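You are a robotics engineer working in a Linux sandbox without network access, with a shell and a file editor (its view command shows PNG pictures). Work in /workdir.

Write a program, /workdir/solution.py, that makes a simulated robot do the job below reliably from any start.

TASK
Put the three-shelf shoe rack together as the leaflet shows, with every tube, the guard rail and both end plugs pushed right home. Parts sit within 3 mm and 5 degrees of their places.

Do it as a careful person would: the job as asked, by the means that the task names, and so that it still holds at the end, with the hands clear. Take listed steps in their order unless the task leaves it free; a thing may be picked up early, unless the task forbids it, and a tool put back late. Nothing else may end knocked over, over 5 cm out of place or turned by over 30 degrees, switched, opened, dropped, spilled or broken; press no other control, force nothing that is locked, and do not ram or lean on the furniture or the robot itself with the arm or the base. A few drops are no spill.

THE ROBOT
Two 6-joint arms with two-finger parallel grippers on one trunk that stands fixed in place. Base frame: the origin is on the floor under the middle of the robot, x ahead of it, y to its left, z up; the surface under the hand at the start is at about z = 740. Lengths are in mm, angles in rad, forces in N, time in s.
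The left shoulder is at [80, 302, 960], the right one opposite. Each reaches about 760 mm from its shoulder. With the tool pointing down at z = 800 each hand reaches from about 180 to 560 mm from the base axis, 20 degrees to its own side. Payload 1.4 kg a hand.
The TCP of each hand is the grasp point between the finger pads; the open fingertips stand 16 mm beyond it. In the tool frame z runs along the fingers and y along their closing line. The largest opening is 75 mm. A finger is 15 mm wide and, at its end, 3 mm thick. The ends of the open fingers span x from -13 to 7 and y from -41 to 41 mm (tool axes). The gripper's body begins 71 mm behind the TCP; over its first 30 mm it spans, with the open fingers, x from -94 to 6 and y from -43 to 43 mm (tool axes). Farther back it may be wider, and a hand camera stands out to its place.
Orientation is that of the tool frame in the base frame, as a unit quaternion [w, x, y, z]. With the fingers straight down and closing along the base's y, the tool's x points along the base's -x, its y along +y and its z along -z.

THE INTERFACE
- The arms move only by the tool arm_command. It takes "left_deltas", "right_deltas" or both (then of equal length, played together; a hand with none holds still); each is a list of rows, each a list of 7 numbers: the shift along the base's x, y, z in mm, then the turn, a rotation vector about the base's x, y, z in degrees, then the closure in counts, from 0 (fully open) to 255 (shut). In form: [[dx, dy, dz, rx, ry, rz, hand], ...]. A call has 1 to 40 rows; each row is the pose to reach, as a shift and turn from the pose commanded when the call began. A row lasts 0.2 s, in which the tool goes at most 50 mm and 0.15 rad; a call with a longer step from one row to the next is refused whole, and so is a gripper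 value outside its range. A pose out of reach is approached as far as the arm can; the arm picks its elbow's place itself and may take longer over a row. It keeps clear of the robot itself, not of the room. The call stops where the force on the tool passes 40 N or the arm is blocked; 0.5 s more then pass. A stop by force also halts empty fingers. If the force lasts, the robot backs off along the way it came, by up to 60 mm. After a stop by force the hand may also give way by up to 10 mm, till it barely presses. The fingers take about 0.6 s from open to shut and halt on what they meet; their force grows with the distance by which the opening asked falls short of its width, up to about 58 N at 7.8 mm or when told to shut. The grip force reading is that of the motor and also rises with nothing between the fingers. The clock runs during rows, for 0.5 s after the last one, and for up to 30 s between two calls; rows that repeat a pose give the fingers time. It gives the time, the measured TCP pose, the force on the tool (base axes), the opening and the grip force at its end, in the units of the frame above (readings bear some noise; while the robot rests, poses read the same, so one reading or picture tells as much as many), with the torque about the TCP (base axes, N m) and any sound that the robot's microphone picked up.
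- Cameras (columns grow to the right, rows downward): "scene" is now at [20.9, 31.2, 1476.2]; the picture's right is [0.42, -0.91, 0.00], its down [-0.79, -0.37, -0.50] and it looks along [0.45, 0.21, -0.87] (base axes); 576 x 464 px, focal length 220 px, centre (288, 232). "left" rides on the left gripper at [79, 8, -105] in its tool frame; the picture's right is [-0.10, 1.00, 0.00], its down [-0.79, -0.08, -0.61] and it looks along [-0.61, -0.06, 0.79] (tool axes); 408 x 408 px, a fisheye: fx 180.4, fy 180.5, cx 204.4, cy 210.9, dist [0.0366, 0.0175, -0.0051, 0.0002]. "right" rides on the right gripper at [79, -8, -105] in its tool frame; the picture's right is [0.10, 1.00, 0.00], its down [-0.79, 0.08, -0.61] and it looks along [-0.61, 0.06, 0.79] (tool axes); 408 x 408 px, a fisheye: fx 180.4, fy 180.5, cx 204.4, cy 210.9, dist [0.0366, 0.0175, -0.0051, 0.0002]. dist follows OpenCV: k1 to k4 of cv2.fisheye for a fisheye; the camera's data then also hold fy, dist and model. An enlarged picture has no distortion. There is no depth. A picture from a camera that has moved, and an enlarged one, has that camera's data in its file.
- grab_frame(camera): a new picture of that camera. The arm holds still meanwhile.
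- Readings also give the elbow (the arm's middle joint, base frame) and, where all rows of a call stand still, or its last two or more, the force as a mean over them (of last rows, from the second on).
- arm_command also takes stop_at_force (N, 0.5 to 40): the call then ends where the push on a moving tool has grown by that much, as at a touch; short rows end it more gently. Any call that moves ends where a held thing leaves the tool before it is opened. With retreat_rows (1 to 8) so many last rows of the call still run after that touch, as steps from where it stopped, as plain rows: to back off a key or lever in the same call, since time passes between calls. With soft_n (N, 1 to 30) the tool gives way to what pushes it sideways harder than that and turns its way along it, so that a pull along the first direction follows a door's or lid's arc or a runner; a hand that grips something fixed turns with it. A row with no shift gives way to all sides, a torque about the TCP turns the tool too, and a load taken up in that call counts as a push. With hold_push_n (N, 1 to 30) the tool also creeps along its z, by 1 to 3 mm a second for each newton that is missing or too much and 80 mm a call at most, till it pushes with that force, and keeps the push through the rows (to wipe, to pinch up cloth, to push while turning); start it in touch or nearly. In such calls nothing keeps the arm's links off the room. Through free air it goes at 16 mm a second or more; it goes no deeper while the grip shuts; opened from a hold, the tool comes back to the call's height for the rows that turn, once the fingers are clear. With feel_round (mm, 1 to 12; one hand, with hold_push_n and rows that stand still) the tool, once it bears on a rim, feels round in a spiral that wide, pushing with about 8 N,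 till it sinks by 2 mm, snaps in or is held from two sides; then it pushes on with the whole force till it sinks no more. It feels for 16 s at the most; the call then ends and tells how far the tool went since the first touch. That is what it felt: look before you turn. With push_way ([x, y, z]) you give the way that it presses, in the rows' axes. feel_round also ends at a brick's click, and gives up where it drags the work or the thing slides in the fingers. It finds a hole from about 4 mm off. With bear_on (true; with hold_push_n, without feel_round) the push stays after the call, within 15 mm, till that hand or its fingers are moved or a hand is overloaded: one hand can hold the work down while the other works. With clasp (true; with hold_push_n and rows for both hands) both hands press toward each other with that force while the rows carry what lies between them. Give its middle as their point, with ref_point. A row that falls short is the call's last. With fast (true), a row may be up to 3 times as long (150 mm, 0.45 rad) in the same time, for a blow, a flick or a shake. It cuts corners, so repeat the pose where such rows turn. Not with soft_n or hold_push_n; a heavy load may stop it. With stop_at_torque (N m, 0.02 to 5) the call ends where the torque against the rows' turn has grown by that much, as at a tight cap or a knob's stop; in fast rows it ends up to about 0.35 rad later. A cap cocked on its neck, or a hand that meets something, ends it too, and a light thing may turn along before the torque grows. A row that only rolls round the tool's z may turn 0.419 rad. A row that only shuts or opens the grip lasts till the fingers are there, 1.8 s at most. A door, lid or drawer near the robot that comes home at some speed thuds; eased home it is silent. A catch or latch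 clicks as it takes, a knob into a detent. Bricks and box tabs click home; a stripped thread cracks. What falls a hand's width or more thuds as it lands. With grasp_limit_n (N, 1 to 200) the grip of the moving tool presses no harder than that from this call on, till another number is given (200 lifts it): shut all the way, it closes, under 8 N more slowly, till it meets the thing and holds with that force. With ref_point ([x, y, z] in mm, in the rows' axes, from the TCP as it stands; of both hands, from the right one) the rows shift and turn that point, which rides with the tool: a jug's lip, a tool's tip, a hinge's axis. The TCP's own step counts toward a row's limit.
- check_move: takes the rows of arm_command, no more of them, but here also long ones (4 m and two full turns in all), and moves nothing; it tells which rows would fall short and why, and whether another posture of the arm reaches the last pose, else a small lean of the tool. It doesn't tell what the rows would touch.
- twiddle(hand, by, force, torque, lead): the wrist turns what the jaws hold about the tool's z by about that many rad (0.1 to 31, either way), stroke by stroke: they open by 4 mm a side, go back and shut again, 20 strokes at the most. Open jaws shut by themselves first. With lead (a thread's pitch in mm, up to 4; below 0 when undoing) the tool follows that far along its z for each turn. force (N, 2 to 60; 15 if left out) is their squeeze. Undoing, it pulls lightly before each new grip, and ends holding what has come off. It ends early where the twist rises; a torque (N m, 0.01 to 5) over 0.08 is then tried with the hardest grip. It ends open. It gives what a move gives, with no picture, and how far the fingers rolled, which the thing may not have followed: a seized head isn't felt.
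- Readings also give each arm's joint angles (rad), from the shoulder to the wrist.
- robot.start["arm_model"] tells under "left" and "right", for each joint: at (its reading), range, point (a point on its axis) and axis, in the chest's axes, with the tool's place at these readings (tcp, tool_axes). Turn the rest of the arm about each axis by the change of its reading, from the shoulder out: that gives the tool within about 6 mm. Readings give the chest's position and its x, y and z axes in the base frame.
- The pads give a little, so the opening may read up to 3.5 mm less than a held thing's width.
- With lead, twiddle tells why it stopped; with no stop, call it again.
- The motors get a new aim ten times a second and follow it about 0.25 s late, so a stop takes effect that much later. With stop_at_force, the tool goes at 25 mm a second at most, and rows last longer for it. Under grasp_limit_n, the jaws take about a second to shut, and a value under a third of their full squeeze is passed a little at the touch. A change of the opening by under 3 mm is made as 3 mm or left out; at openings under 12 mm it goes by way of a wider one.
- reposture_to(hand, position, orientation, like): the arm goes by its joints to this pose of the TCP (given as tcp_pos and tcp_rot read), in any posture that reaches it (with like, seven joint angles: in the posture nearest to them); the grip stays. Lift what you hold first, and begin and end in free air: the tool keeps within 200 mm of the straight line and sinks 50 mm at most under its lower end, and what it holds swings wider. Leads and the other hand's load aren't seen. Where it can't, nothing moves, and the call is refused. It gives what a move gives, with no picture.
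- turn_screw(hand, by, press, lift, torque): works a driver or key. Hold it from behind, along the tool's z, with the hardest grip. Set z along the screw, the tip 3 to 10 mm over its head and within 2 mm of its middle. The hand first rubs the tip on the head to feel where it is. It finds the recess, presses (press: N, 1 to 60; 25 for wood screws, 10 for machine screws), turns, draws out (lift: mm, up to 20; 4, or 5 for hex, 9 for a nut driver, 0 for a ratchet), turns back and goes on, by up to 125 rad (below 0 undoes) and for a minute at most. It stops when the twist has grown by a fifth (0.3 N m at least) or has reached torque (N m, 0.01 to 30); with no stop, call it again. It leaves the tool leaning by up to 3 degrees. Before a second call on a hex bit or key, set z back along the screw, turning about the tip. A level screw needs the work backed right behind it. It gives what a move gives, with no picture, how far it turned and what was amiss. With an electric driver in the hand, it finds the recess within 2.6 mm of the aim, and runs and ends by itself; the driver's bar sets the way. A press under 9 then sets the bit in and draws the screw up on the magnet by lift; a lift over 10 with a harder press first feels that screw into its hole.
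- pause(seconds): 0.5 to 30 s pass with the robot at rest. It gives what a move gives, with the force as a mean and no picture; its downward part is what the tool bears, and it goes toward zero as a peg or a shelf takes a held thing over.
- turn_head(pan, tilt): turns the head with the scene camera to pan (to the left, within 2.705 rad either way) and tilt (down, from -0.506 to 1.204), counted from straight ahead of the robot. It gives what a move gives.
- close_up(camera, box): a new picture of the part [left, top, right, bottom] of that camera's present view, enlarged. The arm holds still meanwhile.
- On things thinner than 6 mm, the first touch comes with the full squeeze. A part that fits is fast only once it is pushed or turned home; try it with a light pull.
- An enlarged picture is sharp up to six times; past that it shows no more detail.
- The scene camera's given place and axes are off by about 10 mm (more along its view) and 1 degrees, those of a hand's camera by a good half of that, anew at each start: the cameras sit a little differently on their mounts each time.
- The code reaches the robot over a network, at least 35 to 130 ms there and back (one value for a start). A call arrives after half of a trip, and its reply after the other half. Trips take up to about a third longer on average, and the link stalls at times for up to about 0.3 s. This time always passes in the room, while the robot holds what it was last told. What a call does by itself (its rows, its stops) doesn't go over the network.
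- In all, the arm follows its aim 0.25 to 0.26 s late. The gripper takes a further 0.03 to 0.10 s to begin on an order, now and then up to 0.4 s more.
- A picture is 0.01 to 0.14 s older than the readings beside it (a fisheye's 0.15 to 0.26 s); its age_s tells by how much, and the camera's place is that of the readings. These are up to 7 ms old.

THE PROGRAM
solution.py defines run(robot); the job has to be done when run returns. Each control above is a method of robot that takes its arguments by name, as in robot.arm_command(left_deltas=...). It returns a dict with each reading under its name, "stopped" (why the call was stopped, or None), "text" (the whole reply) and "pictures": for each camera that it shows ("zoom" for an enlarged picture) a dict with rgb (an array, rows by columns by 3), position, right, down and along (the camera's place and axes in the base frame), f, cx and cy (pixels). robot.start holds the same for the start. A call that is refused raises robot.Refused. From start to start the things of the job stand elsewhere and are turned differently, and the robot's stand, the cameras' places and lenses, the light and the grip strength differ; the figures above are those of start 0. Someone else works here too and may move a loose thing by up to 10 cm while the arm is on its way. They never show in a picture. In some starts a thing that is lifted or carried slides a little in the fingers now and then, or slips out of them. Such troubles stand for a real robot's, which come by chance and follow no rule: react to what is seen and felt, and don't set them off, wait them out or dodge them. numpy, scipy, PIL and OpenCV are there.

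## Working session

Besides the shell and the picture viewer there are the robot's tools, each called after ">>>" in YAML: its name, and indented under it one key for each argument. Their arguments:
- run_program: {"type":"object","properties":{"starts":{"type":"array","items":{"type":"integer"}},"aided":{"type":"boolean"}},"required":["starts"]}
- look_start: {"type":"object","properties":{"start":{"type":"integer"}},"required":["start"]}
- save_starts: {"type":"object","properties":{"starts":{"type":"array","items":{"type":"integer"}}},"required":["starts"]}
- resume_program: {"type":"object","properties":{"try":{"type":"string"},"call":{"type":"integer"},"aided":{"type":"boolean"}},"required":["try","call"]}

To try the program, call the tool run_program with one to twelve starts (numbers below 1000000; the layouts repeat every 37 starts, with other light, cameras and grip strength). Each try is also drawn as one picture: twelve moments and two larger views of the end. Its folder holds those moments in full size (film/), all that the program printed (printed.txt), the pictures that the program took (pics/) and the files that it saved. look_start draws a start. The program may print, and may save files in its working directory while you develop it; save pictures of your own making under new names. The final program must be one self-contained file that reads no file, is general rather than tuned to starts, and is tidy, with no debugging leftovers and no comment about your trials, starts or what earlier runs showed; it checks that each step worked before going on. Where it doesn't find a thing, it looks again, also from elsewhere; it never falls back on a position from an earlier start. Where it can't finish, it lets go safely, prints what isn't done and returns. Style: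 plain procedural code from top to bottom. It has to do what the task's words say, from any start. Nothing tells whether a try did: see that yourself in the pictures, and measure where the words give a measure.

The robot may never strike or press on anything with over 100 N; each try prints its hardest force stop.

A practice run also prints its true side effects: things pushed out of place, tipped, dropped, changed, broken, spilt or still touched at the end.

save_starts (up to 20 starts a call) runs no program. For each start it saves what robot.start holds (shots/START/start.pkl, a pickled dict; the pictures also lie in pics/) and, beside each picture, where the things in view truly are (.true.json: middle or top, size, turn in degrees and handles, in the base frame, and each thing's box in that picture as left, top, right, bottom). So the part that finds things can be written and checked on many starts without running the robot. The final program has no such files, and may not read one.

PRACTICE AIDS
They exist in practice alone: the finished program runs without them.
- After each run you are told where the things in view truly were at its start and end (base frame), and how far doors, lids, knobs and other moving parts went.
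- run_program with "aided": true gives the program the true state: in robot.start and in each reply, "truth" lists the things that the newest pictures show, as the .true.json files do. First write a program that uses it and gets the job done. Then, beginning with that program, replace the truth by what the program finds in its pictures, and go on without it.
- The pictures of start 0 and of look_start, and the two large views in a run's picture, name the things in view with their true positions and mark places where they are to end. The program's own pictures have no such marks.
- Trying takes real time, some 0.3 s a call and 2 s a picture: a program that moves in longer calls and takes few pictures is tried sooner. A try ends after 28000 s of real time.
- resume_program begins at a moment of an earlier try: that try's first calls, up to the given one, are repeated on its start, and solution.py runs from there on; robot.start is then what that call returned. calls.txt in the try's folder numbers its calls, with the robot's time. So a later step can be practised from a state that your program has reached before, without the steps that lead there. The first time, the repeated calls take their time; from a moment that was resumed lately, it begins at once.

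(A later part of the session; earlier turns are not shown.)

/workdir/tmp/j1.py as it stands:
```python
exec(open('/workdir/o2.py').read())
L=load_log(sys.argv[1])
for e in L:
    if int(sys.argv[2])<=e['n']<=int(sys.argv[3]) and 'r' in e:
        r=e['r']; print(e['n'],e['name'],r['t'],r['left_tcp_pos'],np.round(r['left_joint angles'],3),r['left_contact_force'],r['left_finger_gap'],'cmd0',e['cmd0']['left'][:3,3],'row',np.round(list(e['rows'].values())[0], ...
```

>>> run_program:
  starts: [45,60,72,90,68,118,101,74,77,78]

```text
start 45: the program ran to its end; ended at 1130 s after 578 calls; force stops 0; side effects: none; picture: runs/058_start45/film.png
truly, at the start (base frame, mm): printed rack shelf middle [501.0, 358.0, 759.0], turned -88.0 degrees; printed rack shelf middle [400.0, 750.0, 759.0], turned 0.0 degrees; printed rack shelf middle [410.0, -70.0, 759.0], turned 0.0 degrees; upright rack tube middle [261.0, 306.0, 833.0], turned -88.0 degrees; upright rack tube middle [260.0, 251.0, 833.0], turned -91.0 degrees; upright rack tube middle [260.0, 199.0, 833.0], turned -91.0 degrees; upright rack tube middle [259.0, 147.0, 833.0], turned -91.0 degrees; upright rack tube middle [317.0, 302.0, 833.0], turned -91.0 degrees; upright rack tube middle [316.0, 250.0, 833.0], turned -91.0 degrees; upright rack tube middle [316.0, 198.0, 833.0], turned -91.0 degrees; upright rack tube middle [315.0, 146.0, 833.0], turned -91.0 degrees; stiff rack panel middle [213.0, 474.0, 812.0], turned -91.0 degrees; stiff rack panel middle [250.0, 475.0, 812.0], turned -91.0 degrees; stiff rack panel middle [287.0, 473.0, 812.0], turned -91.0 degrees; stiff rack panel middle [324.0, 473.0, 812.0], turned -91.0 degrees; rack end plug middle [210.0, 269.0, 766.0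], turned -91.0 degrees
truly, at the end (base frame, mm): printed rack shelf middle [527.0, 302.0, 759.0], turned -90.0 degrees; printed rack shelf middle [527.0, 302.0, 926.0], turned -90.0 degrees; printed rack shelf middle [528.0, 302.0, 1093.0], turned -90.0 degrees; stiff rack panel middle [527.0, 513.0, 839.0], turned -180.0 degrees; stiff rack panel middle [528.0, 513.0, 1006.0], turned 180.0 degrees; stiff rack panel middle [526.0, 91.0, 1006.0], turned 180.0 degrees; stiff rack panel middle [527.0, 90.0, 839.0], turned 180.0 degrees; rack end plug middle [414.0, 514.0, 1110.0], turned -3.0 degrees; rack end plug middle [413.0, 91.0, 1110.0], turned -46.0 degrees; bent guard rail middle [641.0, 302.0, 1134.0], turned -90.0 degrees; small red t-shirt middle [371.0, -315.0, 776.0], its own corners (two of the hem, then the upper outer ends) [[375.0, -394.0, 745.0], [367.0, -322.0, 745.0], [469.0, -266.0, 745.0], [294.0, -370.0, 745.0]], the middle of its top edge [394.0, -231.0, 749.0], 20% lying open; washing basket middle [380.0, -318.0, 785.0], turned 0.0 degrees
The rack is put together.

start 60: the program ran to its end; ended at 1262 s after 636 calls; force stops 0; side effects: none; picture: runs/058_start60/film.png
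truly, at the start (base frame, mm): printed rack shelf middle [501.0, 351.0, 759.0], turned -90.0 degrees; printed rack shelf middle [404.0, 760.0, 759.0], turned 0.0 degrees; printed rack shelf middle [384.0, -66.0, 759.0], turned -1.0 degrees; upright rack tube middle [259.0, 299.0, 833.0], turned -89.0 degrees; upright rack tube middle [259.0, 244.0, 833.0], turned -90.0 degrees; upright rack tube middle [259.0, 191.0, 833.0], turned -90.0 degrees; upright rack tube middle [259.0, 139.0, 833.0], turned -90.0 degrees; upright rack tube middle [315.0, 295.0, 833.0], turned -90.0 degrees; upright rack tube middle [315.0, 243.0, 833.0], turned -90.0 degrees; upright rack tube middle [315.0, 191.0, 833.0], turned -90.0 degrees; upright rack tube middle [315.0, 139.0, 833.0], turned -90.0 degrees; stiff rack panel middle [209.0, 465.0, 812.0], turned -90.0 degrees; stiff rack panel middle [246.0, 466.0, 812.0], turned -90.0 degrees; stiff rack panel middle [283.0, 466.0, 812.0], turned -90.0 degrees; stiff rack panel middle [320.0, 466.0, 812.0], turned -90.0 degrees; rack end plug middle [209.0, 261.0, 766.0], turned -90.0 degrees
truly, at the end (base frame, mm): printed rack shelf middle [520.0, 304.0, 759.0], turned -90.0 degrees; printed rack shelf middle [520.0, 303.0, 926.0], turned -90.0 degrees; printed rack shelf middle [521.0, 303.0, 1093.0], turned -90.0 degrees; stiff rack panel middle [520.0, 515.0, 839.0], turned -180.0 degrees; stiff rack panel middle [521.0, 515.0, 1006.0], turned 180.0 degrees; stiff rack panel middle [520.0, 92.0, 1006.0], turned 180.0 degrees; stiff rack panel middle [520.0, 92.0, 839.0], turned 180.0 degrees; rack end plug middle [408.0, 515.0, 1110.0], turned 7.0 degrees; rack end plug middle [406.0, 92.0, 1110.0], turned -41.0 degrees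; bent guard rail middle [635.0, 303.0, 1134.0], turned -90.0 degrees; small red t-shirt middle [371.0, -315.0, 776.0], its own corners (two of the hem, then the upper outer ends) [[375.0, -394.0, 745.0], [367.0, -322.0, 745.0], [469.0, -266.0, 745.0], [294.0, -370.0, 745.0]], the middle of its top edge [394.0, -231.0, 749.0], 20% lying open; washing basket middle [380.0, -318.0, 785.0], turned 0.0 degrees
The rack is put together.

start 72: the program ran to its end; ended at 1171 s after 586 calls; force stops 1, the hardest at 40 N; side effects: none; picture: runs/058_start72/film.png
truly, at the start (base frame, mm): printed rack shelf middle [502.0, 361.0, 759.0], turned -88.0 degrees; printed rack shelf middle [395.0, 769.0, 759.0], turned 2.0 degrees; printed rack shelf middle [400.0, -70.0, 759.0], turned 0.0 degrees; upright rack tube middle [261.0, 295.0, 833.0], turned -92.0 degrees; upright rack tube middle [259.0, 243.0, 833.0], turned -90.0 degrees; upright rack tube middle [259.0, 191.0, 833.0], turned -90.0 degrees; upright rack tube middle [259.0, 139.0, 833.0], turned -90.0 degrees; upright rack tube middle [315.0, 294.0, 833.0], turned -90.0 degrees; upright rack tube middle [315.0, 242.0, 833.0], turned -90.0 degrees; upright rack tube middle [315.0, 191.0, 833.0], turned -90.0 degrees; upright rack tube middle [315.0, 138.0, 833.0], turned -90.0 degrees; stiff rack panel middle [209.0, 465.0, 812.0], turned -90.0 degrees; stiff rack panel middle [246.0, 466.0, 812.0], turned -90.0 degrees; stiff rack panel middle [283.0, 465.0, 812.0], turned -90.0 degrees; stiff rack panel middle [320.0, 465.0, 812.0], turned -90.0 degrees; rack end plug middle [209.0, 260.0, 766.0], turned -90.0 degrees
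truly, at the end (base frame, mm): printed rack shelf middle [517.0, 304.0, 759.0], turned -89.0 degrees; printed rack shelf middle [517.0, 303.0, 926.0], turned -89.0 degrees; printed rack shelf middle [518.0, 303.0, 1093.0], turned -90.0 degrees; upright rack tube middle [405.0, 91.0, 1009.0], turned -83.0 degrees; stiff rack panel middle [516.0, 516.0, 839.0], turned -179.0 degrees; stiff rack panel middle [515.0, 515.0, 1006.0], turned -179.0 degrees; stiff rack panel middle [519.0, 92.0, 1006.0], turned -180.0 degrees; stiff rack panel middle [520.0, 92.0, 839.0], turned -179.0 degrees; rack end plug middle [402.0, 514.0, 1110.0], turned 6.0 degrees; rack end plug middle [405.0, 91.0, 1110.0], turned -51.0 degrees; bent guard rail middle [632.0, 304.0, 1134.0], turned -90.0 degrees; small red t-shirt middle [371.0, -315.0, 776.0], its own corners (two of the hem, then the upper outer ends) [[375.0, -394.0, 745.0], [367.0, -322.0, 745.0], [469.0, -266.0, 745.0], [294.0, -370.0, 745.0]], the middle of its top edge [394.0, -231.0, 749.0], 20% lying open; washing basket middle [380.0, -318.0, 785.0], turned 0.0 degrees
The rack is put together.

start 90: the simulator could not run this start; take another

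start 68: the program ran to its end; ended at 1088 s after 549 calls; force stops 0; side effects: none; picture: runs/058_start68/film.png
truly, at the start (base frame, mm): printed rack shelf middle [554.0, 363.0, 759.0], turned -88.0 degrees; printed rack shelf middle [444.0, 769.0, 759.0], turned 2.0 degrees; printed rack shelf middle [456.0, -64.0, 759.0], turned 0.0 degrees; upright rack tube middle [309.0, 294.0, 833.0], turned -90.0 degrees; upright rack tube middle [309.0, 243.0, 833.0], turned -90.0 degrees; upright rack tube middle [309.0, 191.0, 833.0], turned -90.0 degrees; upright rack tube middle [309.0, 139.0, 833.0], turned -90.0 degrees; upright rack tube middle [365.0, 294.0, 833.0], turned -90.0 degrees; upright rack tube middle [365.0, 242.0, 833.0], turned -90.0 degrees; upright rack tube middle [365.0, 191.0, 833.0], turned -90.0 degrees; upright rack tube middle [365.0, 138.0, 833.0], turned -90.0 degrees; stiff rack panel middle [259.0, 465.0, 812.0], turned -90.0 degrees; stiff rack panel middle [296.0, 465.0, 812.0], turned -90.0 degrees; stiff rack panel middle [333.0, 465.0, 812.0], turned -90.0 degrees; stiff rack panel middle [370.0, 465.0, 812.0], turned -90.0 degrees; rack end plug middle [259.0, 260.0, 766.0], turned -90.0 degrees
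truly, at the end (base frame, mm): printed rack shelf middle [568.0, 303.0, 759.0], turned -90.0 degrees; printed rack shelf middle [568.0, 304.0, 926.0], turned -90.0 degrees; printed rack shelf middle [568.0, 304.0, 1093.0], turned -91.0 degrees; upright rack tube middle [456.0, 516.0, 1009.0], turned -43.0 degrees; stiff rack panel middle [570.0, 515.0, 839.0], turned 180.0 degrees; stiff rack panel middle [570.0, 516.0, 1006.0], turned 180.0 degrees; stiff rack panel middle [566.0, 92.0, 1006.0], turned 179.0 degrees; stiff rack panel middle [566.0, 92.0, 839.0], turned 180.0 degrees; rack end plug middle [456.0, 517.0, 1110.0], turned 13.0 degrees; rack end plug middle [452.0, 94.0, 1110.0], turned -40.0 degrees; bent guard rail middle [682.0, 303.0, 1134.0], turned -91.0 degrees; small red t-shirt middle [421.0, -315.0, 776.0], its own corners (two of the hem, then the upper outer ends) [[425.0, -394.0, 745.0], [417.0, -322.0, 745.0], [519.0, -266.0, 745.0], [344.0, -370.0, 745.0]], the middle of its top edge [444.0, -231.0, 749.0], 20% lying open; washing basket middle [430.0, -318.0, 785.0], turned 0.0 degrees
The rack is put together.

start 118: the program ran to its end; ended at 1059 s after 541 calls; force stops 0; side effects: none; picture: runs/058_start118/film.png
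truly, at the start (base frame, mm): printed rack shelf middle [645.0, 340.0, 759.0], turned -90.0 degrees; printed rack shelf middle [550.0, 750.0, 759.0], turned 0.0 degrees; printed rack shelf middle [550.0, -70.0, 759.0], turned 0.0 degrees; upright rack tube middle [409.0, 294.0, 833.0], turned -90.0 degrees; upright rack tube middle [409.0, 243.0, 833.0], turned -90.0 degrees; upright rack tube middle [409.0, 191.0, 833.0], turned -90.0 degrees; upright rack tube middle [409.0, 138.0, 833.0], turned -90.0 degrees; upright rack tube middle [465.0, 294.0, 833.0], turned -90.0 degrees; upright rack tube middle [465.0, 242.0, 833.0], turned -90.0 degrees; upright rack tube middle [465.0, 191.0, 833.0], turned -90.0 degrees; upright rack tube middle [465.0, 138.0, 833.0], turned -90.0 degrees; stiff rack panel middle [359.0, 465.0, 812.0], turned -90.0 degrees; stiff rack panel middle [396.0, 465.0, 812.0], turned -90.0 degrees; stiff rack panel middle [433.0, 465.0, 812.0], turned -90.0 degrees; stiff rack panel middle [470.0, 465.0, 812.0], turned -90.0 degrees; rack end plug middle [359.0, 260.0, 766.0], turned -90.0 degrees
truly, at the end (base frame, mm): printed rack shelf middle [617.0, 296.0, 759.0], turned -90.0 degrees; printed rack shelf middle [617.0, 296.0, 926.0], turned -91.0 degrees; printed rack shelf middle [617.0, 296.0, 1093.0], turned -91.0 degrees; stiff rack panel middle [619.0, 509.0, 839.0], turned 180.0 degrees; stiff rack panel middle [620.0, 507.0, 1006.0], turned 179.0 degrees; stiff rack panel middle [615.0, 84.0, 1006.0], turned 179.0 degrees; stiff rack panel middle [615.0, 85.0, 839.0], turned 179.0 degrees; rack end plug middle [505.0, 508.0, 1110.0], turned -67.0 degrees; rack end plug middle [501.0, 85.0, 1110.0], turned -94.0 degrees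; bent guard rail middle [731.0, 294.0, 1134.0], turned -91.0 degrees; small red t-shirt middle [521.0, -315.0, 776.0], its own corners (two of the hem, then the upper outer ends) [[525.0, -394.0, 745.0], [517.0, -322.0, 745.0], [619.0, -266.0, 745.0], [444.0, -370.0, 745.0]], the middle of its top edge [544.0, -231.0, 749.0], 20% lying open; washing basket middle [530.0, -318.0, 785.0], turned 0.0 degrees
The rack is put together.

start 101: the program ran to its end; ended at 1138 s after 608 calls; force stops 0; side effects: none; picture: runs/058_start101/film.png
truly, at the start (base frame, mm): printed rack shelf middle [658.0, 354.0, 759.0], turned -92.0 degrees; printed rack shelf middle [579.0, 767.0, 759.0], turned -2.0 degrees; printed rack shelf middle [550.0, -70.0, 759.0], turned 0.0 degrees; upright rack tube middle [409.0, 298.0, 833.0], turned -93.0 degrees; upright rack tube middle [407.0, 247.0, 833.0], turned -93.0 degrees; upright rack tube middle [404.0, 195.0, 833.0], turned -93.0 degrees; upright rack tube middle [401.0, 143.0, 833.0], turned -93.0 degrees; upright rack tube middle [465.0, 295.0, 833.0], turned -93.0 degrees; upright rack tube middle [462.0, 243.0, 833.0], turned -93.0 degrees; upright rack tube middle [459.0, 192.0, 833.0], turned -93.0 degrees; upright rack tube middle [456.0, 140.0, 833.0], turned -93.0 degrees; stiff rack panel middle [369.0, 472.0, 812.0], turned -93.0 degrees; stiff rack panel middle [406.0, 470.0, 812.0], turned -93.0 degrees; stiff rack panel middle [443.0, 467.0, 812.0], turned -93.0 degrees; stiff rack panel middle [480.0, 465.0, 812.0], turned -93.0 degrees; rack end plug middle [357.0, 267.0, 766.0], turned -93.0 degrees
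truly, at the end (base frame, mm): printed rack shelf middle [640.0, 301.0, 759.0], turned -90.0 degrees; printed rack shelf middle [639.0, 301.0, 926.0], turned -90.0 degrees; printed rack shelf middle [639.0, 300.0, 1093.0], turned -90.0 degrees; stiff rack panel middle [639.0, 513.0, 839.0], turned -180.0 degrees; stiff rack panel middle [638.0, 512.0, 1006.0], turned -180.0 degrees; stiff rack panel middle [640.0, 89.0, 1006.0], turned -180.0 degrees; stiff rack panel middle [640.0, 89.0, 839.0], turned -180.0 degrees; rack end plug middle [526.0, 88.0, 1110.0], turned -80.0 degrees; rack end plug middle [524.0, 511.0, 1110.0], turned -63.0 degrees; bent guard rail middle [753.0, 301.0, 1134.0], turned -90.0 degrees
The rack is put together.

start 74: the program ran to its end; ended at 1054 s after 549 calls; force stops 0; side effects: none; picture: runs/058_start74/film.png
truly, at the start (base frame, mm): printed rack shelf middle [596.0, 337.0, 759.0], turned -91.0 degrees; printed rack shelf middle [506.0, 748.0, 759.0], turned -1.0 degrees; printed rack shelf middle [500.0, -70.0, 759.0], turned 0.0 degrees; upright rack tube middle [359.0, 294.0, 833.0], turned -90.0 degrees; upright rack tube middle [359.0, 243.0, 833.0], turned -90.0 degrees; upright rack tube middle [359.0, 191.0, 833.0], turned -90.0 degrees; upright rack tube middle [359.0, 138.0, 833.0], turned -90.0 degrees; upright rack tube middle [415.0, 294.0, 833.0], turned -90.0 degrees; upright rack tube middle [415.0, 242.0, 833.0], turned -90.0 degrees; upright rack tube middle [415.0, 191.0, 833.0], turned -90.0 degrees; upright rack tube middle [415.0, 138.0, 833.0], turned -90.0 degrees; stiff rack panel middle [309.0, 465.0, 812.0], turned -90.0 degrees; stiff rack panel middle [346.0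, 465.0, 812.0], turned -90.0 degrees; stiff rack panel middle [383.0, 465.0, 812.0], turned -90.0 degrees; stiff rack panel middle [420.0, 465.0, 812.0], turned -90.0 degrees; rack end plug middle [309.0, 260.0, 766.0], turned -90.0 degrees
truly, at the end (base frame, mm): printed rack shelf middle [565.0, 302.0, 759.0], turned -90.0 degrees; printed rack shelf middle [566.0, 303.0, 926.0], turned -90.0 degrees; printed rack shelf middle [566.0, 303.0, 1093.0], turned -90.0 degrees; stiff rack panel middle [566.0, 514.0, 839.0], turned 180.0 degrees; stiff rack panel middle [565.0, 91.0, 1006.0], turned 180.0 degrees; stiff rack panel middle [566.0, 514.0, 1006.0], turned 180.0 degrees; stiff rack panel middle [565.0, 90.0, 839.0], turned 180.0 degrees; rack end plug middle [451.0, 92.0, 1110.0], turned -78.0 degrees; rack end plug middle [453.0, 515.0, 1110.0], turned -31.0 degrees; bent guard rail middle [680.0, 303.0, 1134.0], turned -90.0 degrees; small red t-shirt middle [471.0, -315.0, 776.0], its own corners (two of the hem, then the upper outer ends) [[475.0, -394.0, 745.0], [467.0, -322.0, 745.0], [569.0, -266.0, 745.0], [394.0, -370.0, 745.0]], the middle of its top edge [494.0, -231.0, 749.0], 20% lying open; washing basket middle [480.0, -318.0, 785.0], turned 0.0 degrees
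The rack is put together.

start 77: the program ran to its end; ended at 1080 s after 547 calls; force stops 0; side effects: none; picture: runs/058_start77/film.png
truly, at the start (base frame, mm): printed rack shelf middle [606.0, 352.0, 759.0], turned -88.0 degrees; printed rack shelf middle [496.0, 759.0, 759.0], turned 2.0 degrees; printed rack shelf middle [500.0, -70.0, 759.0], turned 0.0 degrees; upright rack tube middle [359.0, 294.0, 833.0], turned -90.0 degrees; upright rack tube middle [359.0, 243.0, 833.0], turned -90.0 degrees; upright rack tube middle [359.0, 191.0, 833.0], turned -90.0 degrees; upright rack tube middle [359.0, 138.0, 833.0], turned -90.0 degrees; upright rack tube middle [415.0, 294.0, 833.0], turned -90.0 degrees; upright rack tube middle [415.0, 242.0, 833.0], turned -90.0 degrees; upright rack tube middle [415.0, 191.0, 833.0], turned -90.0 degrees; upright rack tube middle [415.0, 138.0, 833.0], turned -90.0 degrees; stiff rack panel middle [309.0, 465.0, 812.0], turned -90.0 degrees; stiff rack panel middle [346.0, 465.0, 812.0], turned -90.0 degrees; stiff rack panel middle [383.0, 465.0, 812.0], turned -90.0 degrees; stiff rack panel middle [420.0, 465.0, 812.0], turned -90.0 degrees; rack end plug middle [309.0, 260.0, 766.0], turned -90.0 degrees
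truly, at the end (base frame, mm): printed rack shelf middle [573.0, 305.0, 759.0], turned -91.0 degrees; printed rack shelf middle [574.0, 306.0, 926.0], turned -91.0 degrees; printed rack shelf middle [574.0, 306.0, 1093.0], turned -91.0 degrees; stiff rack panel middle [576.0, 517.0, 839.0], turned 179.0 degrees; stiff rack panel middle [577.0, 518.0, 1006.0], turned 179.0 degrees; stiff rack panel middle [570.0, 94.0, 1006.0], turned 179.0 degrees; stiff rack panel middle [570.0, 94.0, 839.0], turned 179.0 degrees; rack end plug middle [457.0, 96.0, 1110.0], turned -77.0 degrees; rack end plug middle [464.0, 519.0, 1110.0], turned -32.0 degrees; bent guard rail middle [688.0, 304.0, 1134.0], turned -91.0 degrees; small red t-shirt middle [471.0, -315.0, 776.0], its own corners (two of the hem, then the upper outer ends) [[475.0, -394.0, 745.0], [467.0, -322.0, 745.0], [569.0, -266.0, 745.0], [394.0, -370.0, 745.0]], the middle of its top edge [494.0, -231.0, 749.0], 20% lying open; washing basket middle [480.0, -318.0, 785.0], turned 0.0 degrees
The rack is put together.

start 78: the program ran to its end; ended at 1091 s after 563 calls; force stops 0; side effects: none; picture: runs/058_start78/film.png
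truly, at the start (base frame, mm): printed rack shelf middle [595.0, 340.0, 759.0], turned -90.0 degrees; printed rack shelf middle [500.0, 750.0, 759.0], turned 0.0 degrees; printed rack shelf middle [476.0, -50.0, 759.0], turned 0.0 degrees; upright rack tube middle [364.0, 304.0, 833.0], turned -89.0 degrees; upright rack tube middle [364.0, 252.0, 833.0], turned -89.0 degrees; upright rack tube middle [365.0, 200.0, 833.0], turned -89.0 degrees; upright rack tube middle [365.0, 148.0, 833.0], turned -89.0 degrees; upright rack tube middle [420.0, 304.0, 833.0], turned -89.0 degrees; upright rack tube middle [420.0, 253.0, 833.0], turned -89.0 degrees; upright rack tube middle [421.0, 201.0, 833.0], turned -89.0 degrees; upright rack tube middle [421.0, 148.0, 833.0], turned -89.0 degrees; stiff rack panel middle [311.0, 474.0, 812.0], turned -89.0 degrees; stiff rack panel middle [348.0, 474.0, 812.0], turned -89.0 degrees; stiff rack panel middle [385.0, 475.0, 812.0], turned -89.0 degrees; stiff rack panel middle [422.0, 475.0, 812.0], turned -89.0 degrees; rack end plug middle [314.0, 269.0, 766.0], turned -89.0 degrees
truly, at the end (base frame, mm): printed rack shelf middle [580.0, 307.0, 759.0], turned -90.0 degrees; printed rack shelf middle [581.0, 307.0, 926.0], turned -90.0 degrees; printed rack shelf middle [581.0, 308.0, 1093.0], turned -90.0 degrees; upright rack tube middle [468.0, 520.0, 1009.0], turned -67.0 degrees; stiff rack panel middle [582.0, 518.0, 839.0], turned 180.0 degrees; stiff rack panel middle [582.0, 519.0, 1006.0], turned 179.0 degrees; stiff rack panel middle [579.0, 95.0, 1006.0], turned 180.0 degrees; stiff rack panel middle [579.0, 95.0, 839.0], turned 180.0 degrees; rack end plug middle [465.0, 97.0, 1110.0], turned -76.0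 degrees; rack end plug middle [468.0, 520.0, 1110.0], turned -22.0 degrees; bent guard rail middle [695.0, 307.0, 1134.0], turned -90.0 degrees; small red t-shirt middle [471.0, -315.0, 776.0], its own corners (two of the hem, then the upper outer ends) [[475.0, -394.0, 745.0], [467.0, -322.0, 745.0], [569.0, -266.0, 745.0], [394.0, -370.0, 745.0]], the middle of its top edge [494.0, -231.0, 749.0], 20% lying open; washing basket middle [480.0, -318.0, 785.0], turned 0.0 degrees
The rack is put together.
```

```bash
cd /workdir; for s in 45 60 72 68 118 101 74 77 78; do echo == $s; grep "MISHAP\|failed\|  !\|Traceback\|STOP\|slid\|push shelf\|missed by" runs/058_start$s/trace.txt | cut -c1-230; done
```

```text
== 45
[119 207s]   missed by left [ 2.68 -0.2   3.01] [-0.19 -0.34  0.07]
[196 336s]   missed by left [-1.98  0.42 -3.48] [0.35 0.89 0.  ]
[224 391s]   missed by left [-2.31 -1.9  -3.61] [-0.45  0.99  0.22]
[404 734s] push shelf 20 [-0.34  0.17 -0.93] 0.80
[435 835s]   missed by right [ 2.5  -1.89 -2.81] [-0.75 -0.38 -0.28]
[453 880s] slide board [273.34 311.12 772.  ] [ 0.11  0.41 -0.91] 0.79
[467 910s]   slid 30.83 17.00
== 60
[77 134s]   missed by left [0.98 1.34 3.81] [ 0.38 -0.61 -0.02]
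[365 656s]   missed by left [ 2.85 -1.12  2.64] [-0.63 -0.67  0.26]
[412 742s] push shelf 55 [-0.54  0.34 -0.77] 0.30
[428 807s]   missed by right [1.68 2.24 2.9 ] [ 0.33 -0.14 -0.09]
[429 808s] grip failed 23.10 [0.71 2.39 2.65]
[431 812s] MISHAP the fingers do not get hold of a part
[448 854s]   missed by right [-2.14 -0.93 -3.76] [-0.7   0.53  0.28]
[469 904s]   missed by right [8.2  5.68 3.27] [ 1.08 -1.8  -0.1 ]
[470 909s]   missed by right [-6.72 -4.23 -1.  ] [-0.75  1.93 -0.42]
[483 941s] slide board [273.87 300.89 772.  ] [ 0.11 -0.41 -0.91] 0.77
[496 969s]   slid 33.78 17.90
[556 1086s] MISHAP rail is not down [11.2   4.13]
[565 1114s] MISHAP rail is not down [11.95  4.22]
== 72
[73 130s]   missed by left [-3.48 -1.96 -1.98] [-0.19  0.38 -0.07]
[76 136s]   missed by left [2.48 1.61 3.09] [ 0.27 -0.44 -0.01]
[199 351s]   missed by left [-1.63  0.6  -3.72] [ 0.27  0.71 -0.11]
[200 360s]   missed by left [1.33 0.41 5.61] [ 0.52 -0.05 -0.27]
[218 395s]   missed by left [ 4.1  -2.74  0.93] [ 0.04 -0.14 -0.15]
[245 439s]   missed by left [2.21 2.86 3.34] [ 0.79 -0.45 -0.03]
[327 599s]   missed by left [-1.27 -0.19 -3.9 ] [ 0.11  0.37 -0.17]
[329 606s]   missed by left [0.38 1.47 5.74] [-0.23 -0.52  0.23]
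[369 672s]   missed by left [2.82 0.57 3.39] [ 0.04 -0.18 -0.29]
[382 699s]   missed by left [-0.33  0.83 -5.53] [ 0.25  0.3  -0.15]
[411 761s]   missed by left [-2.14 -0.35 -3.86] [-0.65  0.82  0.23]
[415 767s] push shelf 35 [-0.34  0.17 -0.93] 0.80
[448 890s]   missed by left [ 1.04 -3.04  3.56] [-0.23 -0.52 -0.32]
[463 915s] slide board [264.01 290.69 772.  ] [ 0.21 -0.37 -0.91] 0.68
[472 938s]   slid 33.34 18.90
[544 1078s]   ! arm_command stopped in row 1 (left hand): the force on the tool passed its limit at 40 N (the readings are from after the stop); the commanded pose is now the measured one ['stopped in row 1 (left hand): the force 
== 68
[71 130s]   missed by left [3.53 0.34 2.76] [ 0.42 -0.56  0.01]
[75 136s]   missed by left [-2.32 -0.22 -4.05] [-0.03  0.47  0.1 ]
[227 414s]   missed by left [-2.33 -1.59 -4.97] [-0.56  0.98 -0.06]
[253 467s]   missed by left [-1.78 -1.49 -5.04] [-0.33  0.62  0.09]
== 118
[92 166s]   missed by left [0.71 1.39 4.87] [ 0.12 -0.22 -0.25]
[93 168s]   missed by left [-0.6  -0.6  -5.12] [0.14 0.55 0.31]
[245 447s]   missed by left [ 0.17 -0.71 -5.21] [-0.15  0.25  0.04]
[270 500s]   missed by left [ 0.99 -0.66 -4.06] [-0.11  0.37 -0.12]
[271 501s]   missed by left [-1.61  0.51  5.49] [-0.04 -0.12  0.07]
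[272 502s]   missed by left [ 1.22  0.49 -4.57] [ 0.07 -0.08 -0.3 ]
[273 504s]   missed by left [-0.11 -0.79  5.66] [-0.02 -0.4   0.21]
[391 730s]   missed by left [3.37 1.31 2.4 ] [ 0.19 -0.6  -0.41]
[416 795s]   missed by right [-3.81 -1.37 -1.02] [-0.12  0.42  0.08]
== 101
[44 73s]   missed by left [ 0.87 -0.35  5.33] [ 0.01 -0.28  0.21]
[74 130s]   missed by left [5.93 4.28 8.8 ] [ 1.58 -1.36  0.04]
[75 132s]   missed by left [4.61 0.5  7.99] [ 0.33 -1.41 -0.45]
[78 138s]   missed by left [ -8.2   -2.9  -13.73] [-1.51  2.16  0.25]
[88 157s]   missed by left [-1.62  0.07 -3.85] [0.08 0.67 0.11]
[192 344s]   missed by left [ 1.1  -1.49 -4.54] [ 0.18  0.55 -0.16]
[195 347s]   missed by left [0.35 0.41 4.72] [-0.47 -0.2   0.24]
[330 612s]   missed by left [-0.03 -1.05  6.11] [ 0.05 -0.26 -0.16]
[331 614s]   missed by left [ 0.1  -0.33 -6.46] [-0.36  0.44  0.35]
[353 646s]   missed by left [-0.13 -1.65  4.76] [-0.04 -0.15 -0.27]
[405 737s]   missed by left [ 0.42 -2.14  4.09] [-1.  -0.2  0. ]
[492 914s]   missed by left [-0.06 -1.78 -4.67] [ 0.12  0.46 -0.06]
[493 922s]   missed by left [-1.02  1.07  3.87] [ 0.14 -0.08 -0.22]
== 74
[202 354s]   missed by left [ 1.31 -1.83  5.11] [ 0.59  0.15 -0.34]
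[346 630s]   missed by left [-0.41 -0.9   5.03] [ 0.64 -0.09  0.09]
== 77
[93 167s]   missed by left [ 1.1  -0.37  4.89] [-0.13 -0.22 -0.09]
[169 303s]   missed by left [-1.31 -1.64 -4.19] [-0.36  0.76  0.02]
[203 363s]   missed by left [-2.71  0.58 -3.92] [ 0.2   0.8  -0.24]
[303 566s]   missed by left [0.45 3.05 3.92] [ 0.28 -0.38  0.54]
[404 754s]   missed by left [-0.63 -0.44 -5.21] [-0.55  0.57  0.25]
[463 902s]   missed by right [0.24 2.41 4.  ] [ 0.44 -0.14  0.18]
== 78
[45 74s]   missed by left [1.07 1.55 3.53] [-0.28 -0.23  0.29]
[64 116s]   missed by left [-1.93 -1.3  -3.59] [-0.16  0.43 -0.11]
[203 356s]   missed by left [-1.9   0.63 -3.98] [0.28 0.46 0.22]
[234 412s]   missed by left [-2.58 -1.22 -4.02] [-0.59  0.9   0.21]
[279 510s]   missed by left [-0.6  -0.51  4.62] [ 0.09 -0.18 -0.07]
[401 742s]   missed by left [ 2.42 -0.15  3.5 ] [ 0.15 -0.55 -0.08]
```

```bash
cd /workdir && sed -n '/^\[53[0-9] /,$p' runs/058_start72/trace.txt | cut -c1-260 | head -24; python3 tmp/j1.py 058_start72 538 548 | cut -c1-260; echo; sed -n '/CHECK top_shelf/,/CHECK guard/p' runs/058_start60/trace.txt | grep -v haul | cut -c1-260; sed -n '/CHECK upper_panels/,/CHECK top_shelf/p' runs/058_start60/trace.txt | cut -c1-200
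```

```text
[530 1058s] guard scene sides 2.6 s2 turn [-0. -0.  0.] moved [ 0.    0.   -1.29] sd [0.1 0.6 0.5]
[531 1058s] guard scene sides 2.7 s1 turn [-0.    0.05 -0.  ] moved [ 0.   -0.   -1.01] sd [0.1 0.6 0.4]
[531 1058s] CHECK guard_rail at call 531 real 1445
[535 1058s] plugs [250.59 178.22   1.92 244.52 258.7    1.87 343.39 348.62   0.85 328.99 569.42   0.83]
[536 1058s] plug scene sides 2.0 s0|scene end 3.0 s0 turn [-0. -0. -0.] moved [-0.75  0.2  -0.  ] sd [0.3 0.2 0. ]
[536 1058s] plan plug 51 0.92
[539 1070s] there left sides 2.8 s0|left end 3.3 s0 turn [-0. -0.  0.] moved [-0.16 -1.11  0.03] sd [0.7 1.6 1.1]
[544 1078s]   ! arm_command stopped in row 1 (left hand): the force on the tool passed its limit at 40 N (the readings are from after the stop); the commanded pose is now the measured one ['stopped in row 1 (left hand): the force on the tool passed its limit a
[548 1087s] held plug sight 0.76 [0.11 0.39 0.  ]|left tip 1.00 [-0.55 -0.77] s1|left end 2.7 s0|scene tip 0.98 [-0.15  0.08] s0 turn [-1.05 -0.44 -0.01] moved [ 0.11 -0.81  0.35] sd [0.6 0.5 0.6]
[550 1092s] insert [-0.62 -0.47 -1.96] [  0.81  -1.18 -14.28]
[561 1118s] see_shelf 97 [ 514.98  297.32 1111.99   -0.     -0.    -89.9 ]
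[562 1118s]   dark [64.23 74.02 62.13 56.04] [203.98 193.59 188.46 183.21]
[562 1118s] cap scene sides 2.3 s0|scene end 3.9 s0 turn [-0. -0. -0.] moved [ 0.06 -0.09  0.31] sd [0.7 0.2 0.8]
[563 1118s] plug scene sides 2.0 s2|scene end 2.8 s1 turn [-0. -0.  0.] moved [-0.05 -0.37 -0.  ] sd [0.3 0.3 0. ]
[563 1118s] plan plug 48 0.85
[566 1128s] there left sides 2.8 s0|left end 3.0 s0 turn [-0. -0.  0.] moved [-0.11 -0.64 -0.15] sd [0.4 1.7 1. ]
[572 1141s] held plug sight 0.69 [ 0.25 -1.38  0.  ]|left tip 1.00 [-0.29 -0.3 ] s0|left end 2.4 s0|scene tip 1.00 [0.28 0.89] s0 turn [-0.76 -0.21  0.01] moved [-0.45 -0.32  0.22] sd [0.6 0.7 0.6]
[575 1148s] insert [ 0.21 -0.71  1.  ] [ -0.16   0.48 -14.07]
[585 1170s] see_shelf 96 [ 515.83  297.39 1111.99   -0.     -0.    -89.99]
[586 1170s]   dark [47.85 65.35 76.26 68.49] [216.   216.2  205.82 191.93]
[586 1170s] cap scene sides 2.2 s1|scene end 4.0 s0 turn [-0. -0.  0.] moved [ 0.24 -0.15 -0.02] sd [0.4 0.6 0.6]
[586 1170s] CHECK end_plugs at call 586 real 1569
538 arm_command 1069.6 [249.1, 184.9, 816.6] [ 0.34 -0.28  0.    2.86  0.02  1.15 -0.58] [-0.4, 0.4, 0.0] 28.9 cmd0 [ -18.97  746.85 1042.66] row [ 267.1 -562.6 -225.7   -5.    10.5 -162.5  160. ] None
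540 arm_command 1071.8 [246.7, 183.0, 817.0] [ 0.34 -0.29  0.    2.87  0.02  1.14 -0.58] [0.8, -0.6, -0.2] 28.9 cmd0 [248.53 183.92 816.58] row [ -1.6   0.3   0.2  -0.4   0.4  -0.2 160. ] None
541 arm_command 1073.4 [246.2, 183.6, 816.2] [ 0.34 -0.29  0.    2.87  0.02  1.14 -0.58] [-0.8, 0.3, 0.3] 28.9 cmd0 [245.56 183.37 816.26] row [  2.6   0.2   1.3  -0.   -0.1   0.  160. ] None
542 arm_command 1075.0 [249.3, 184.5, 818.4] [ 0.33 -0.29  0.    2.86  0.03  1.14 -0.59] [-1.1, -1.0, 0.7] 28.9 cmd0 [246.75 183.43 816.29] row [  1.6   0.6   1.1   0.   -0.    0.  160. ] None
543 arm_command 1077.3 [248.5, 184.5, 788.1] [ 0.33 -0.1   0.    2.93 -0.22  1.14 -0.59] [-0.2, -0.6, 0.8] 28.9 cmd0 [249.62 184.25 818.59] row [ -2.4  -0.2 -32.   -0.   -0.1  -0.3 160. ] None
544 arm_command 1078.1 [248.7, 184.3, 788.1] [ 0.33 -0.1   0.    2.93 -0.22  1.13 -0.6 ] [1.4, -0.6, -1.4] 14.3 cmd0 [247.22 184.1  786.56] row [  0.   0.   0.   0.   0.   0. 255.] stopped in row 1 (left hand): the force on the tool passed its limit at 40 N (t
545 arm_command 1080.4 [247.6, 184.6, 818.1] [ 0.33 -0.29  0.    2.87  0.03  1.13 -0.6 ] [0.2, 0.7, -0.5] 14.3 cmd0 [248.58 184.15 788.09] row [  1.1  -0.3  31.1  -0.2  -0.2  -0.2 255. ] None
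546 arm_command 1086.7 [401.5, 93.3, 1161.7] [0.54 0.23 0.   0.91 1.3  1.57 0.04] [-1.3, 1.2, -0.5] 14.3 cmd0 [248.43 184.07 818.8 ] row [153.5 -91.8 342.9  -1.   -0.3  31.8 255. ] None

[482 941s] CHECK top_shelf at call 482 real 1354
[483 941s] see_shelf 125 [ 530.37  302.14 1111.98   -0.     -0.    -90.42]
[483 941s] slide board [273.87 300.89 772.  ] [ 0.11 -0.41 -0.91] 0.77
[496 969s]   eased left [304.04 300.06 771.04] lag [-0.92  0.72 -0.28] F [2.65 1.42 0.73] T [-0.09, 0.33, -0.17] gap 17.90 pitch 65.02
[496 969s]   slid 33.78 17.90
[497 971s]   opened left [303.66 300.04 771.1 ] lag [-1.32  0.32 -0.23] F [-0.41  0.35  0.51] T [-0.02, -0.02, -0.02] gap 35.90 pitch 65.02
[502 982s] rail stands scene sides 1.8 s11|scene sides 1.7 s12|scene sides 1.9 s3|scene sides 1.7 s5 turn [4.1  0.21 5.52] moved [-1.19 -5.56 -0.83] sd [0.3 0.4 0.9]
[502 982s] rail grips [0.   0.   0.   1.75 0.   0.  ] 1.00 [-125.    0.    0.] 60.00
[502 982s] meeting [-125.    0.    0.] [0. 0. 0.] [340.   0. 980.] 80.00 0.97
[506 991s] rail stands scene sides 1.6 s4|scene sides 1.8 s0|scene sides 2.1 s3|scene sides 1.7 s6 turn [-0.25  0.03  0.05] moved [ 0.04  0.31 -0.91] sd [0.2 0.4 0.9]
[514 1003s] held rail scene sides 1.6 s8|scene sides 1.9 s1|scene end 2.7 s0|scene sides 1.9 s0|scene end 3.9 s0 turn [1.37 0.13 0.  ] moved [-1.4  -1.17 -0.32] sd [0.4 0.8 2.3] moved [-1.42 -1.17 -1.26] sd [0.4 0.3 0.7]
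[519 1012s] held rail scene sides 2.3 s4|scene sides 2.3 s5|scene end 3.3 s0|scene sides 2.1 s1|scene end 3.5 s0 turn [ 1.36 -0.4   0.09] moved [-1.84  1.3   0.18] sd [0.4 0.8 1.3] moved [-2.48  1.4   3.16] sd [0.4 0.8 1.2]
[525 1033s] taking [ 0.21 -1.37  0.38]
[529 1043s]   tight route [0, 0, 0, 0] 24 81 1391 [24.88 13.49]
[533 1055s] held rail scene sides 2.7 s2|scene sides 2.2 s2|scene end 3.2 s0|scene sides 2.6 s2|scene sides 1.9 s8|scene end 3.9 s0 turn [0.16 0.35 0.68] moved [ 3.6  -2.06  0.38] sd [0.3 2.3 1.2] moved [-1.46 -2.06 -2.2 ] sd [0.3 0.5 0.3]
[533 1055s]   mouth [-0.38  0.34  0.  ] 0.77
[533 1055s]   mouth [-0.82  0.6   0.  ] 0.73
[533 1055s] rail misses [ 2.88 -5.1   9.52  0.31 -5.12  4.42]
[536 1057s] held rail scene sides 2.7 s1|scene sides 2.1 s4|scene end 3.2 s0|scene sides 2.5 s4|scene sides 1.9 s2|scene end 3.8 s0 turn [0.19 0.36 0.63] moved [ 3.48 -2.1   0.04] sd [0.3 2.3 1.2] moved [-1.17 -2.07 -2.64] sd [0.3 0.5 0.3]
[536 1057s]   mouth [0.01 0.1  0.  ] 0.74
[536 1057s]   mouth [ 0.36 -0.39  0.  ] 0.77
[536 1057s] rail misses [ 2.37 -0.69 -0.16 -0.71 -0.68 -0.37]
[539 1058s] held rail scene sides 2.7 s2|scene sides 2.1 s2|scene end 3.2 s0|scene sides 2.6 s2|scene sides 1.9 s5|scene end 2.8 s0 turn [0.18 0.36 0.58] moved [ 2.9  -1.89  0.29] sd [0.4 2.3 1.3] moved [-1.39 -1.8  -2.37] sd [0.4 0.5 0.4]
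[539 1058s]   mouth [-0.1  -0.54  0.  ] 0.72
[539 1058s]   mouth [ 0.22 -0.27  0.  ] 0.81
[539 1058s] rail misses [-2.41  2.3   0.34 -0.08  2.27  1.86]
[542 1061s] held rail scene sides 2.7 s2|scene sides 2.1 s2|scene end 3.2 s0|scene sides 2.6 s2|scene sides 1.8 s4|scene end 4.0 s0 turn [0.12 0.33 0.83] moved [ 3.92 -1.5   0.43] sd [0.3 2.3 1.2] moved [-2.18 -1.44 -2.03] sd [0.3 0.5 0.3]
[542 1061s]   mouth [0.24 0.47 0.  ] 0.72
[542 1061s]   mouth [-0.12  0.18  0.  ] 0.79
[542 1061s] rail misses [ 1.22  1.82  1.12 -1.17  1.83  2.02]
[545 1062s] held rail scene sides 2.7 s2|scene sides 2.1 s5|scene end 3.2 s0|scene sides 2.5 s8|scene sides 1.9 s8|scene end 1.5 s2 turn [-0.12  0.26  1.01] moved [ 6.22 -1.81 -0.6 ] sd [0.4 2.4 1.3] moved [-1.24 -1.73 -2.6 ] sd [0.4 0.5 0.4]
[545 1062s]   mouth [-0.05 -0.21  0.  ] 0.71
[545 1062s]   mouth [-0.17  0.19  0.  ] 0.75
[545 1062s] rail misses [ 3.59 -1.35  1.43  1.83 -1.35 -0.51]
[547 1068s] rail half [ 1.38 -0.74 -3.93  1.93 -0.9  -6.25]
[549 1073s] rail down [  4.73  -1.22  -4.65   4.05  -1.45 -13.62]
[554 1086s] see_shelf 124 [ 532.16  300.32 1111.98   -0.     -0.    -90.29]
[555 1086s] guard scene sides 2.5 s5 turn [0.01 1.4  0.01] moved [ 0.05  0.04 11.2 ] sd [0.1 0.6 0.4]
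[556 1086s] guard scene sides 2.6 s6 turn [0.01 1.42 0.01] moved [ 0.01 -0.04  4.13] sd [0.1 0.6 0.4]
[556 1086s] MISHAP rail is not down [11.2   4.13]
[563 1114s] see_shelf 127 [ 531.42  300.02 1111.98   -0.     -0.    -90.43]
[564 1114s] guard scene sides 2.5 s6 turn [0.01 1.48 0.01] moved [ 0.05  0.05 11.95] sd [0.1 0.6 0.4]
[565 1114s] guard scene sides 2.7 s5 turn [0.01 1.26 0.01] moved [ 0.01 -0.03  4.22] sd [0.1 0.6 0.4]
[565 1114s] MISHAP rail is not down [11.95  4.22]
[572 1142s] see_shelf 128 [ 530.88  299.91 1111.97   -0.     -0.    -90.45]
[573 1142s] guard scene sides 2.5 s2 turn [-0.    0.03  0.  ] moved [ 0.   0.  -1.2] sd [0.1 0.6 0.4]
[574 1142s] guard scene sides 2.7 s2 turn [-0.    0.06 -0.  ] moved [ 0.   -0.   -1.35] sd [0.1 0.6 0.5]
[574 1142s] CHECK guard_rail at call 574 real 1565
[411 742s] CHECK upper_panels at call 411 real 1089
[412 742s] see_shelf 101 [394.34 -66.3  778.    -0.     0.    -1.17]
[412 742s] push shelf 55 [-0.54  0.34 -0.77] 0.30
[415 752s] see_shelf 38 [394.63 -66.55 778.     0.     0.    -1.15]
[418 758s]   in slot [-2.34 -0.44  6.6 ]
[422 771s] see_shelf 100 [445.16 -69.08 778.     0.     0.    -1.26]
[422 771s] meeting [-211.4   70.    -7. ] [-211.4  -70.    -7. ] [300.  20. 940.] -100.00 0.63
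[425 801s] see_shelf 47 [445.16 -69.02 778.    -0.     0.    -1.28]
[428 807s]   missed by right [1.68 2.24 2.9 ] [ 0.33 -0.14 -0.09]
[429 808s] grip failed 23.10 [0.71 2.39 2.65]
[431 812s] MISHAP the fingers do not get hold of a part
[435 820s] see_shelf 122 [531.81 302.16 944.99  -0.    -0.   -90.53]
[436 820s] search 0.90 [445. -69.] 0.00
[436 820s] search 0.47 [533. 303.] -90.00
[437 820s] see_shelf 104 [446.37 -68.68 778.    -0.     0.    -1.13]
[438 820s] post scene mouth 1.00 s0|scene sides 1.2 s3 turn [-0.07 -0.09 -0.  ] moved [0.16 0.56 0.  ] sd [0.3 0.4 0. ]
[439 820s] post scene mouth 1.00 s1|scene sides 1.2 s2 turn [-0.02 -0.02 -0.  ] moved [-1.24 -0.78 -0.  ] sd [0.5 0.4 0. ]
[440 820s] post scene mouth 1.00 s0|scene sides 1.3 s1 turn [0.08 0.01 0.  ] moved [ 0.02 -0.1  -0.  ] sd [0.4 0.2 0. ]
[441 820s] post scene mouth 1.00 s0|scene sides 1.4 s1 turn [0.08 0.01 0.  ] moved [-0.4   0.25 -0.  ] sd [0.5 0.2 0. ]
[445 820s] tubes [0.89 0.89]
[445 820s] panels []
[446 820s] see_shelf 98 [446.41 -68.64 778.    -0.     0.    -1.13]
[446 820s] meeting [-211.4   70.    -7. ] [-211.4  -70.    -7. ] [300.  20. 940.] -100.00 0.63
[448 854s]   missed by right [-2.14 -0.93 -3.76] [-0.7   0.53  0.28]
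[449 854s] see_shelf 46 [446.35 -68.58 778.    -0.     0.    -1.14]
[456 865s] see_shelf 51 [448.61 -70.6  836.52   0.16   0.29  -1.1 ]
[456 865s] held shelf [ 2.03 -1.69 -0.76  0.15  0.48 -0.13]
[456 865s]   tight route [0, 0, 0, 0] 27 118 1018 [33.34 25.38]
[460 881s] see_shelf 52 [ 328.18 -198.99  945.68   -0.09    0.23 -100.22]
[460 881s] held shelf [-1.36 -1.19  0.97 -0.08 -0.07 -0.04]
[466 899s] taking [-1.3   0.12 -0.99]
[469 904s]   missed by right [8.2  5.68 3.27] [ 1.08 -1.8  -0.1 ]
[470 909s]   missed by right [-6.72 -4.23 -1.  ] [-0.75  1.93 -0.42]
[473 922s] see_shelf 124 [ 534.07  299.52 1158.49   -2.37    1.96  -90.16]
[473 922s] held shelf [ 0.63  1.16 -3.53 -2.98 -0.11  0.19]
[473 922s] shelf misses [ 1.05  0.79  3.73  3.48 -3.34 -1.94 -3.35 -1.95 27.01 16.05 28.95 17.99]
[475 925s] see_shelf 121 [ 532.34  302.86 1134.35   -0.37    0.13  -90.5 ]
[475 925s] held shelf [ 0.    0.42 -0.2  -0.02  0.02  0.06]
[475 925s] shelf misses [ 0.43  0.42  0.64  0.64  0.64  0.75  0.64  0.75 -1.59 -2.85 -0.44 -1.7 ]
[478 931s] see_shelf 129 [ 530.96  302.4  1111.99    0.26   -0.3   -90.38]
[478 931s] held shelf [-0.6  -0.32  1.71 -0.   -0.32  0.06]
[478 931s] shelf down [-1.42 -1.41 -0.28 -0.28 -0.07  0.55 -0.07  0.54 -0.78  0.64 -0.64  0.78]
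[482 941s] see_shelf 124 [ 531.12  302.52 1111.35   -0.04    0.07  -90.37]
[482 941s] shelf sits [-1.29 -1.29 -0.09 -0.08  0.04  0.69  0.03  0.68 -0.43 -0.71 -0.58 -0.86]
[482 941s] CHECK top_shelf at call 482 real 1354
```

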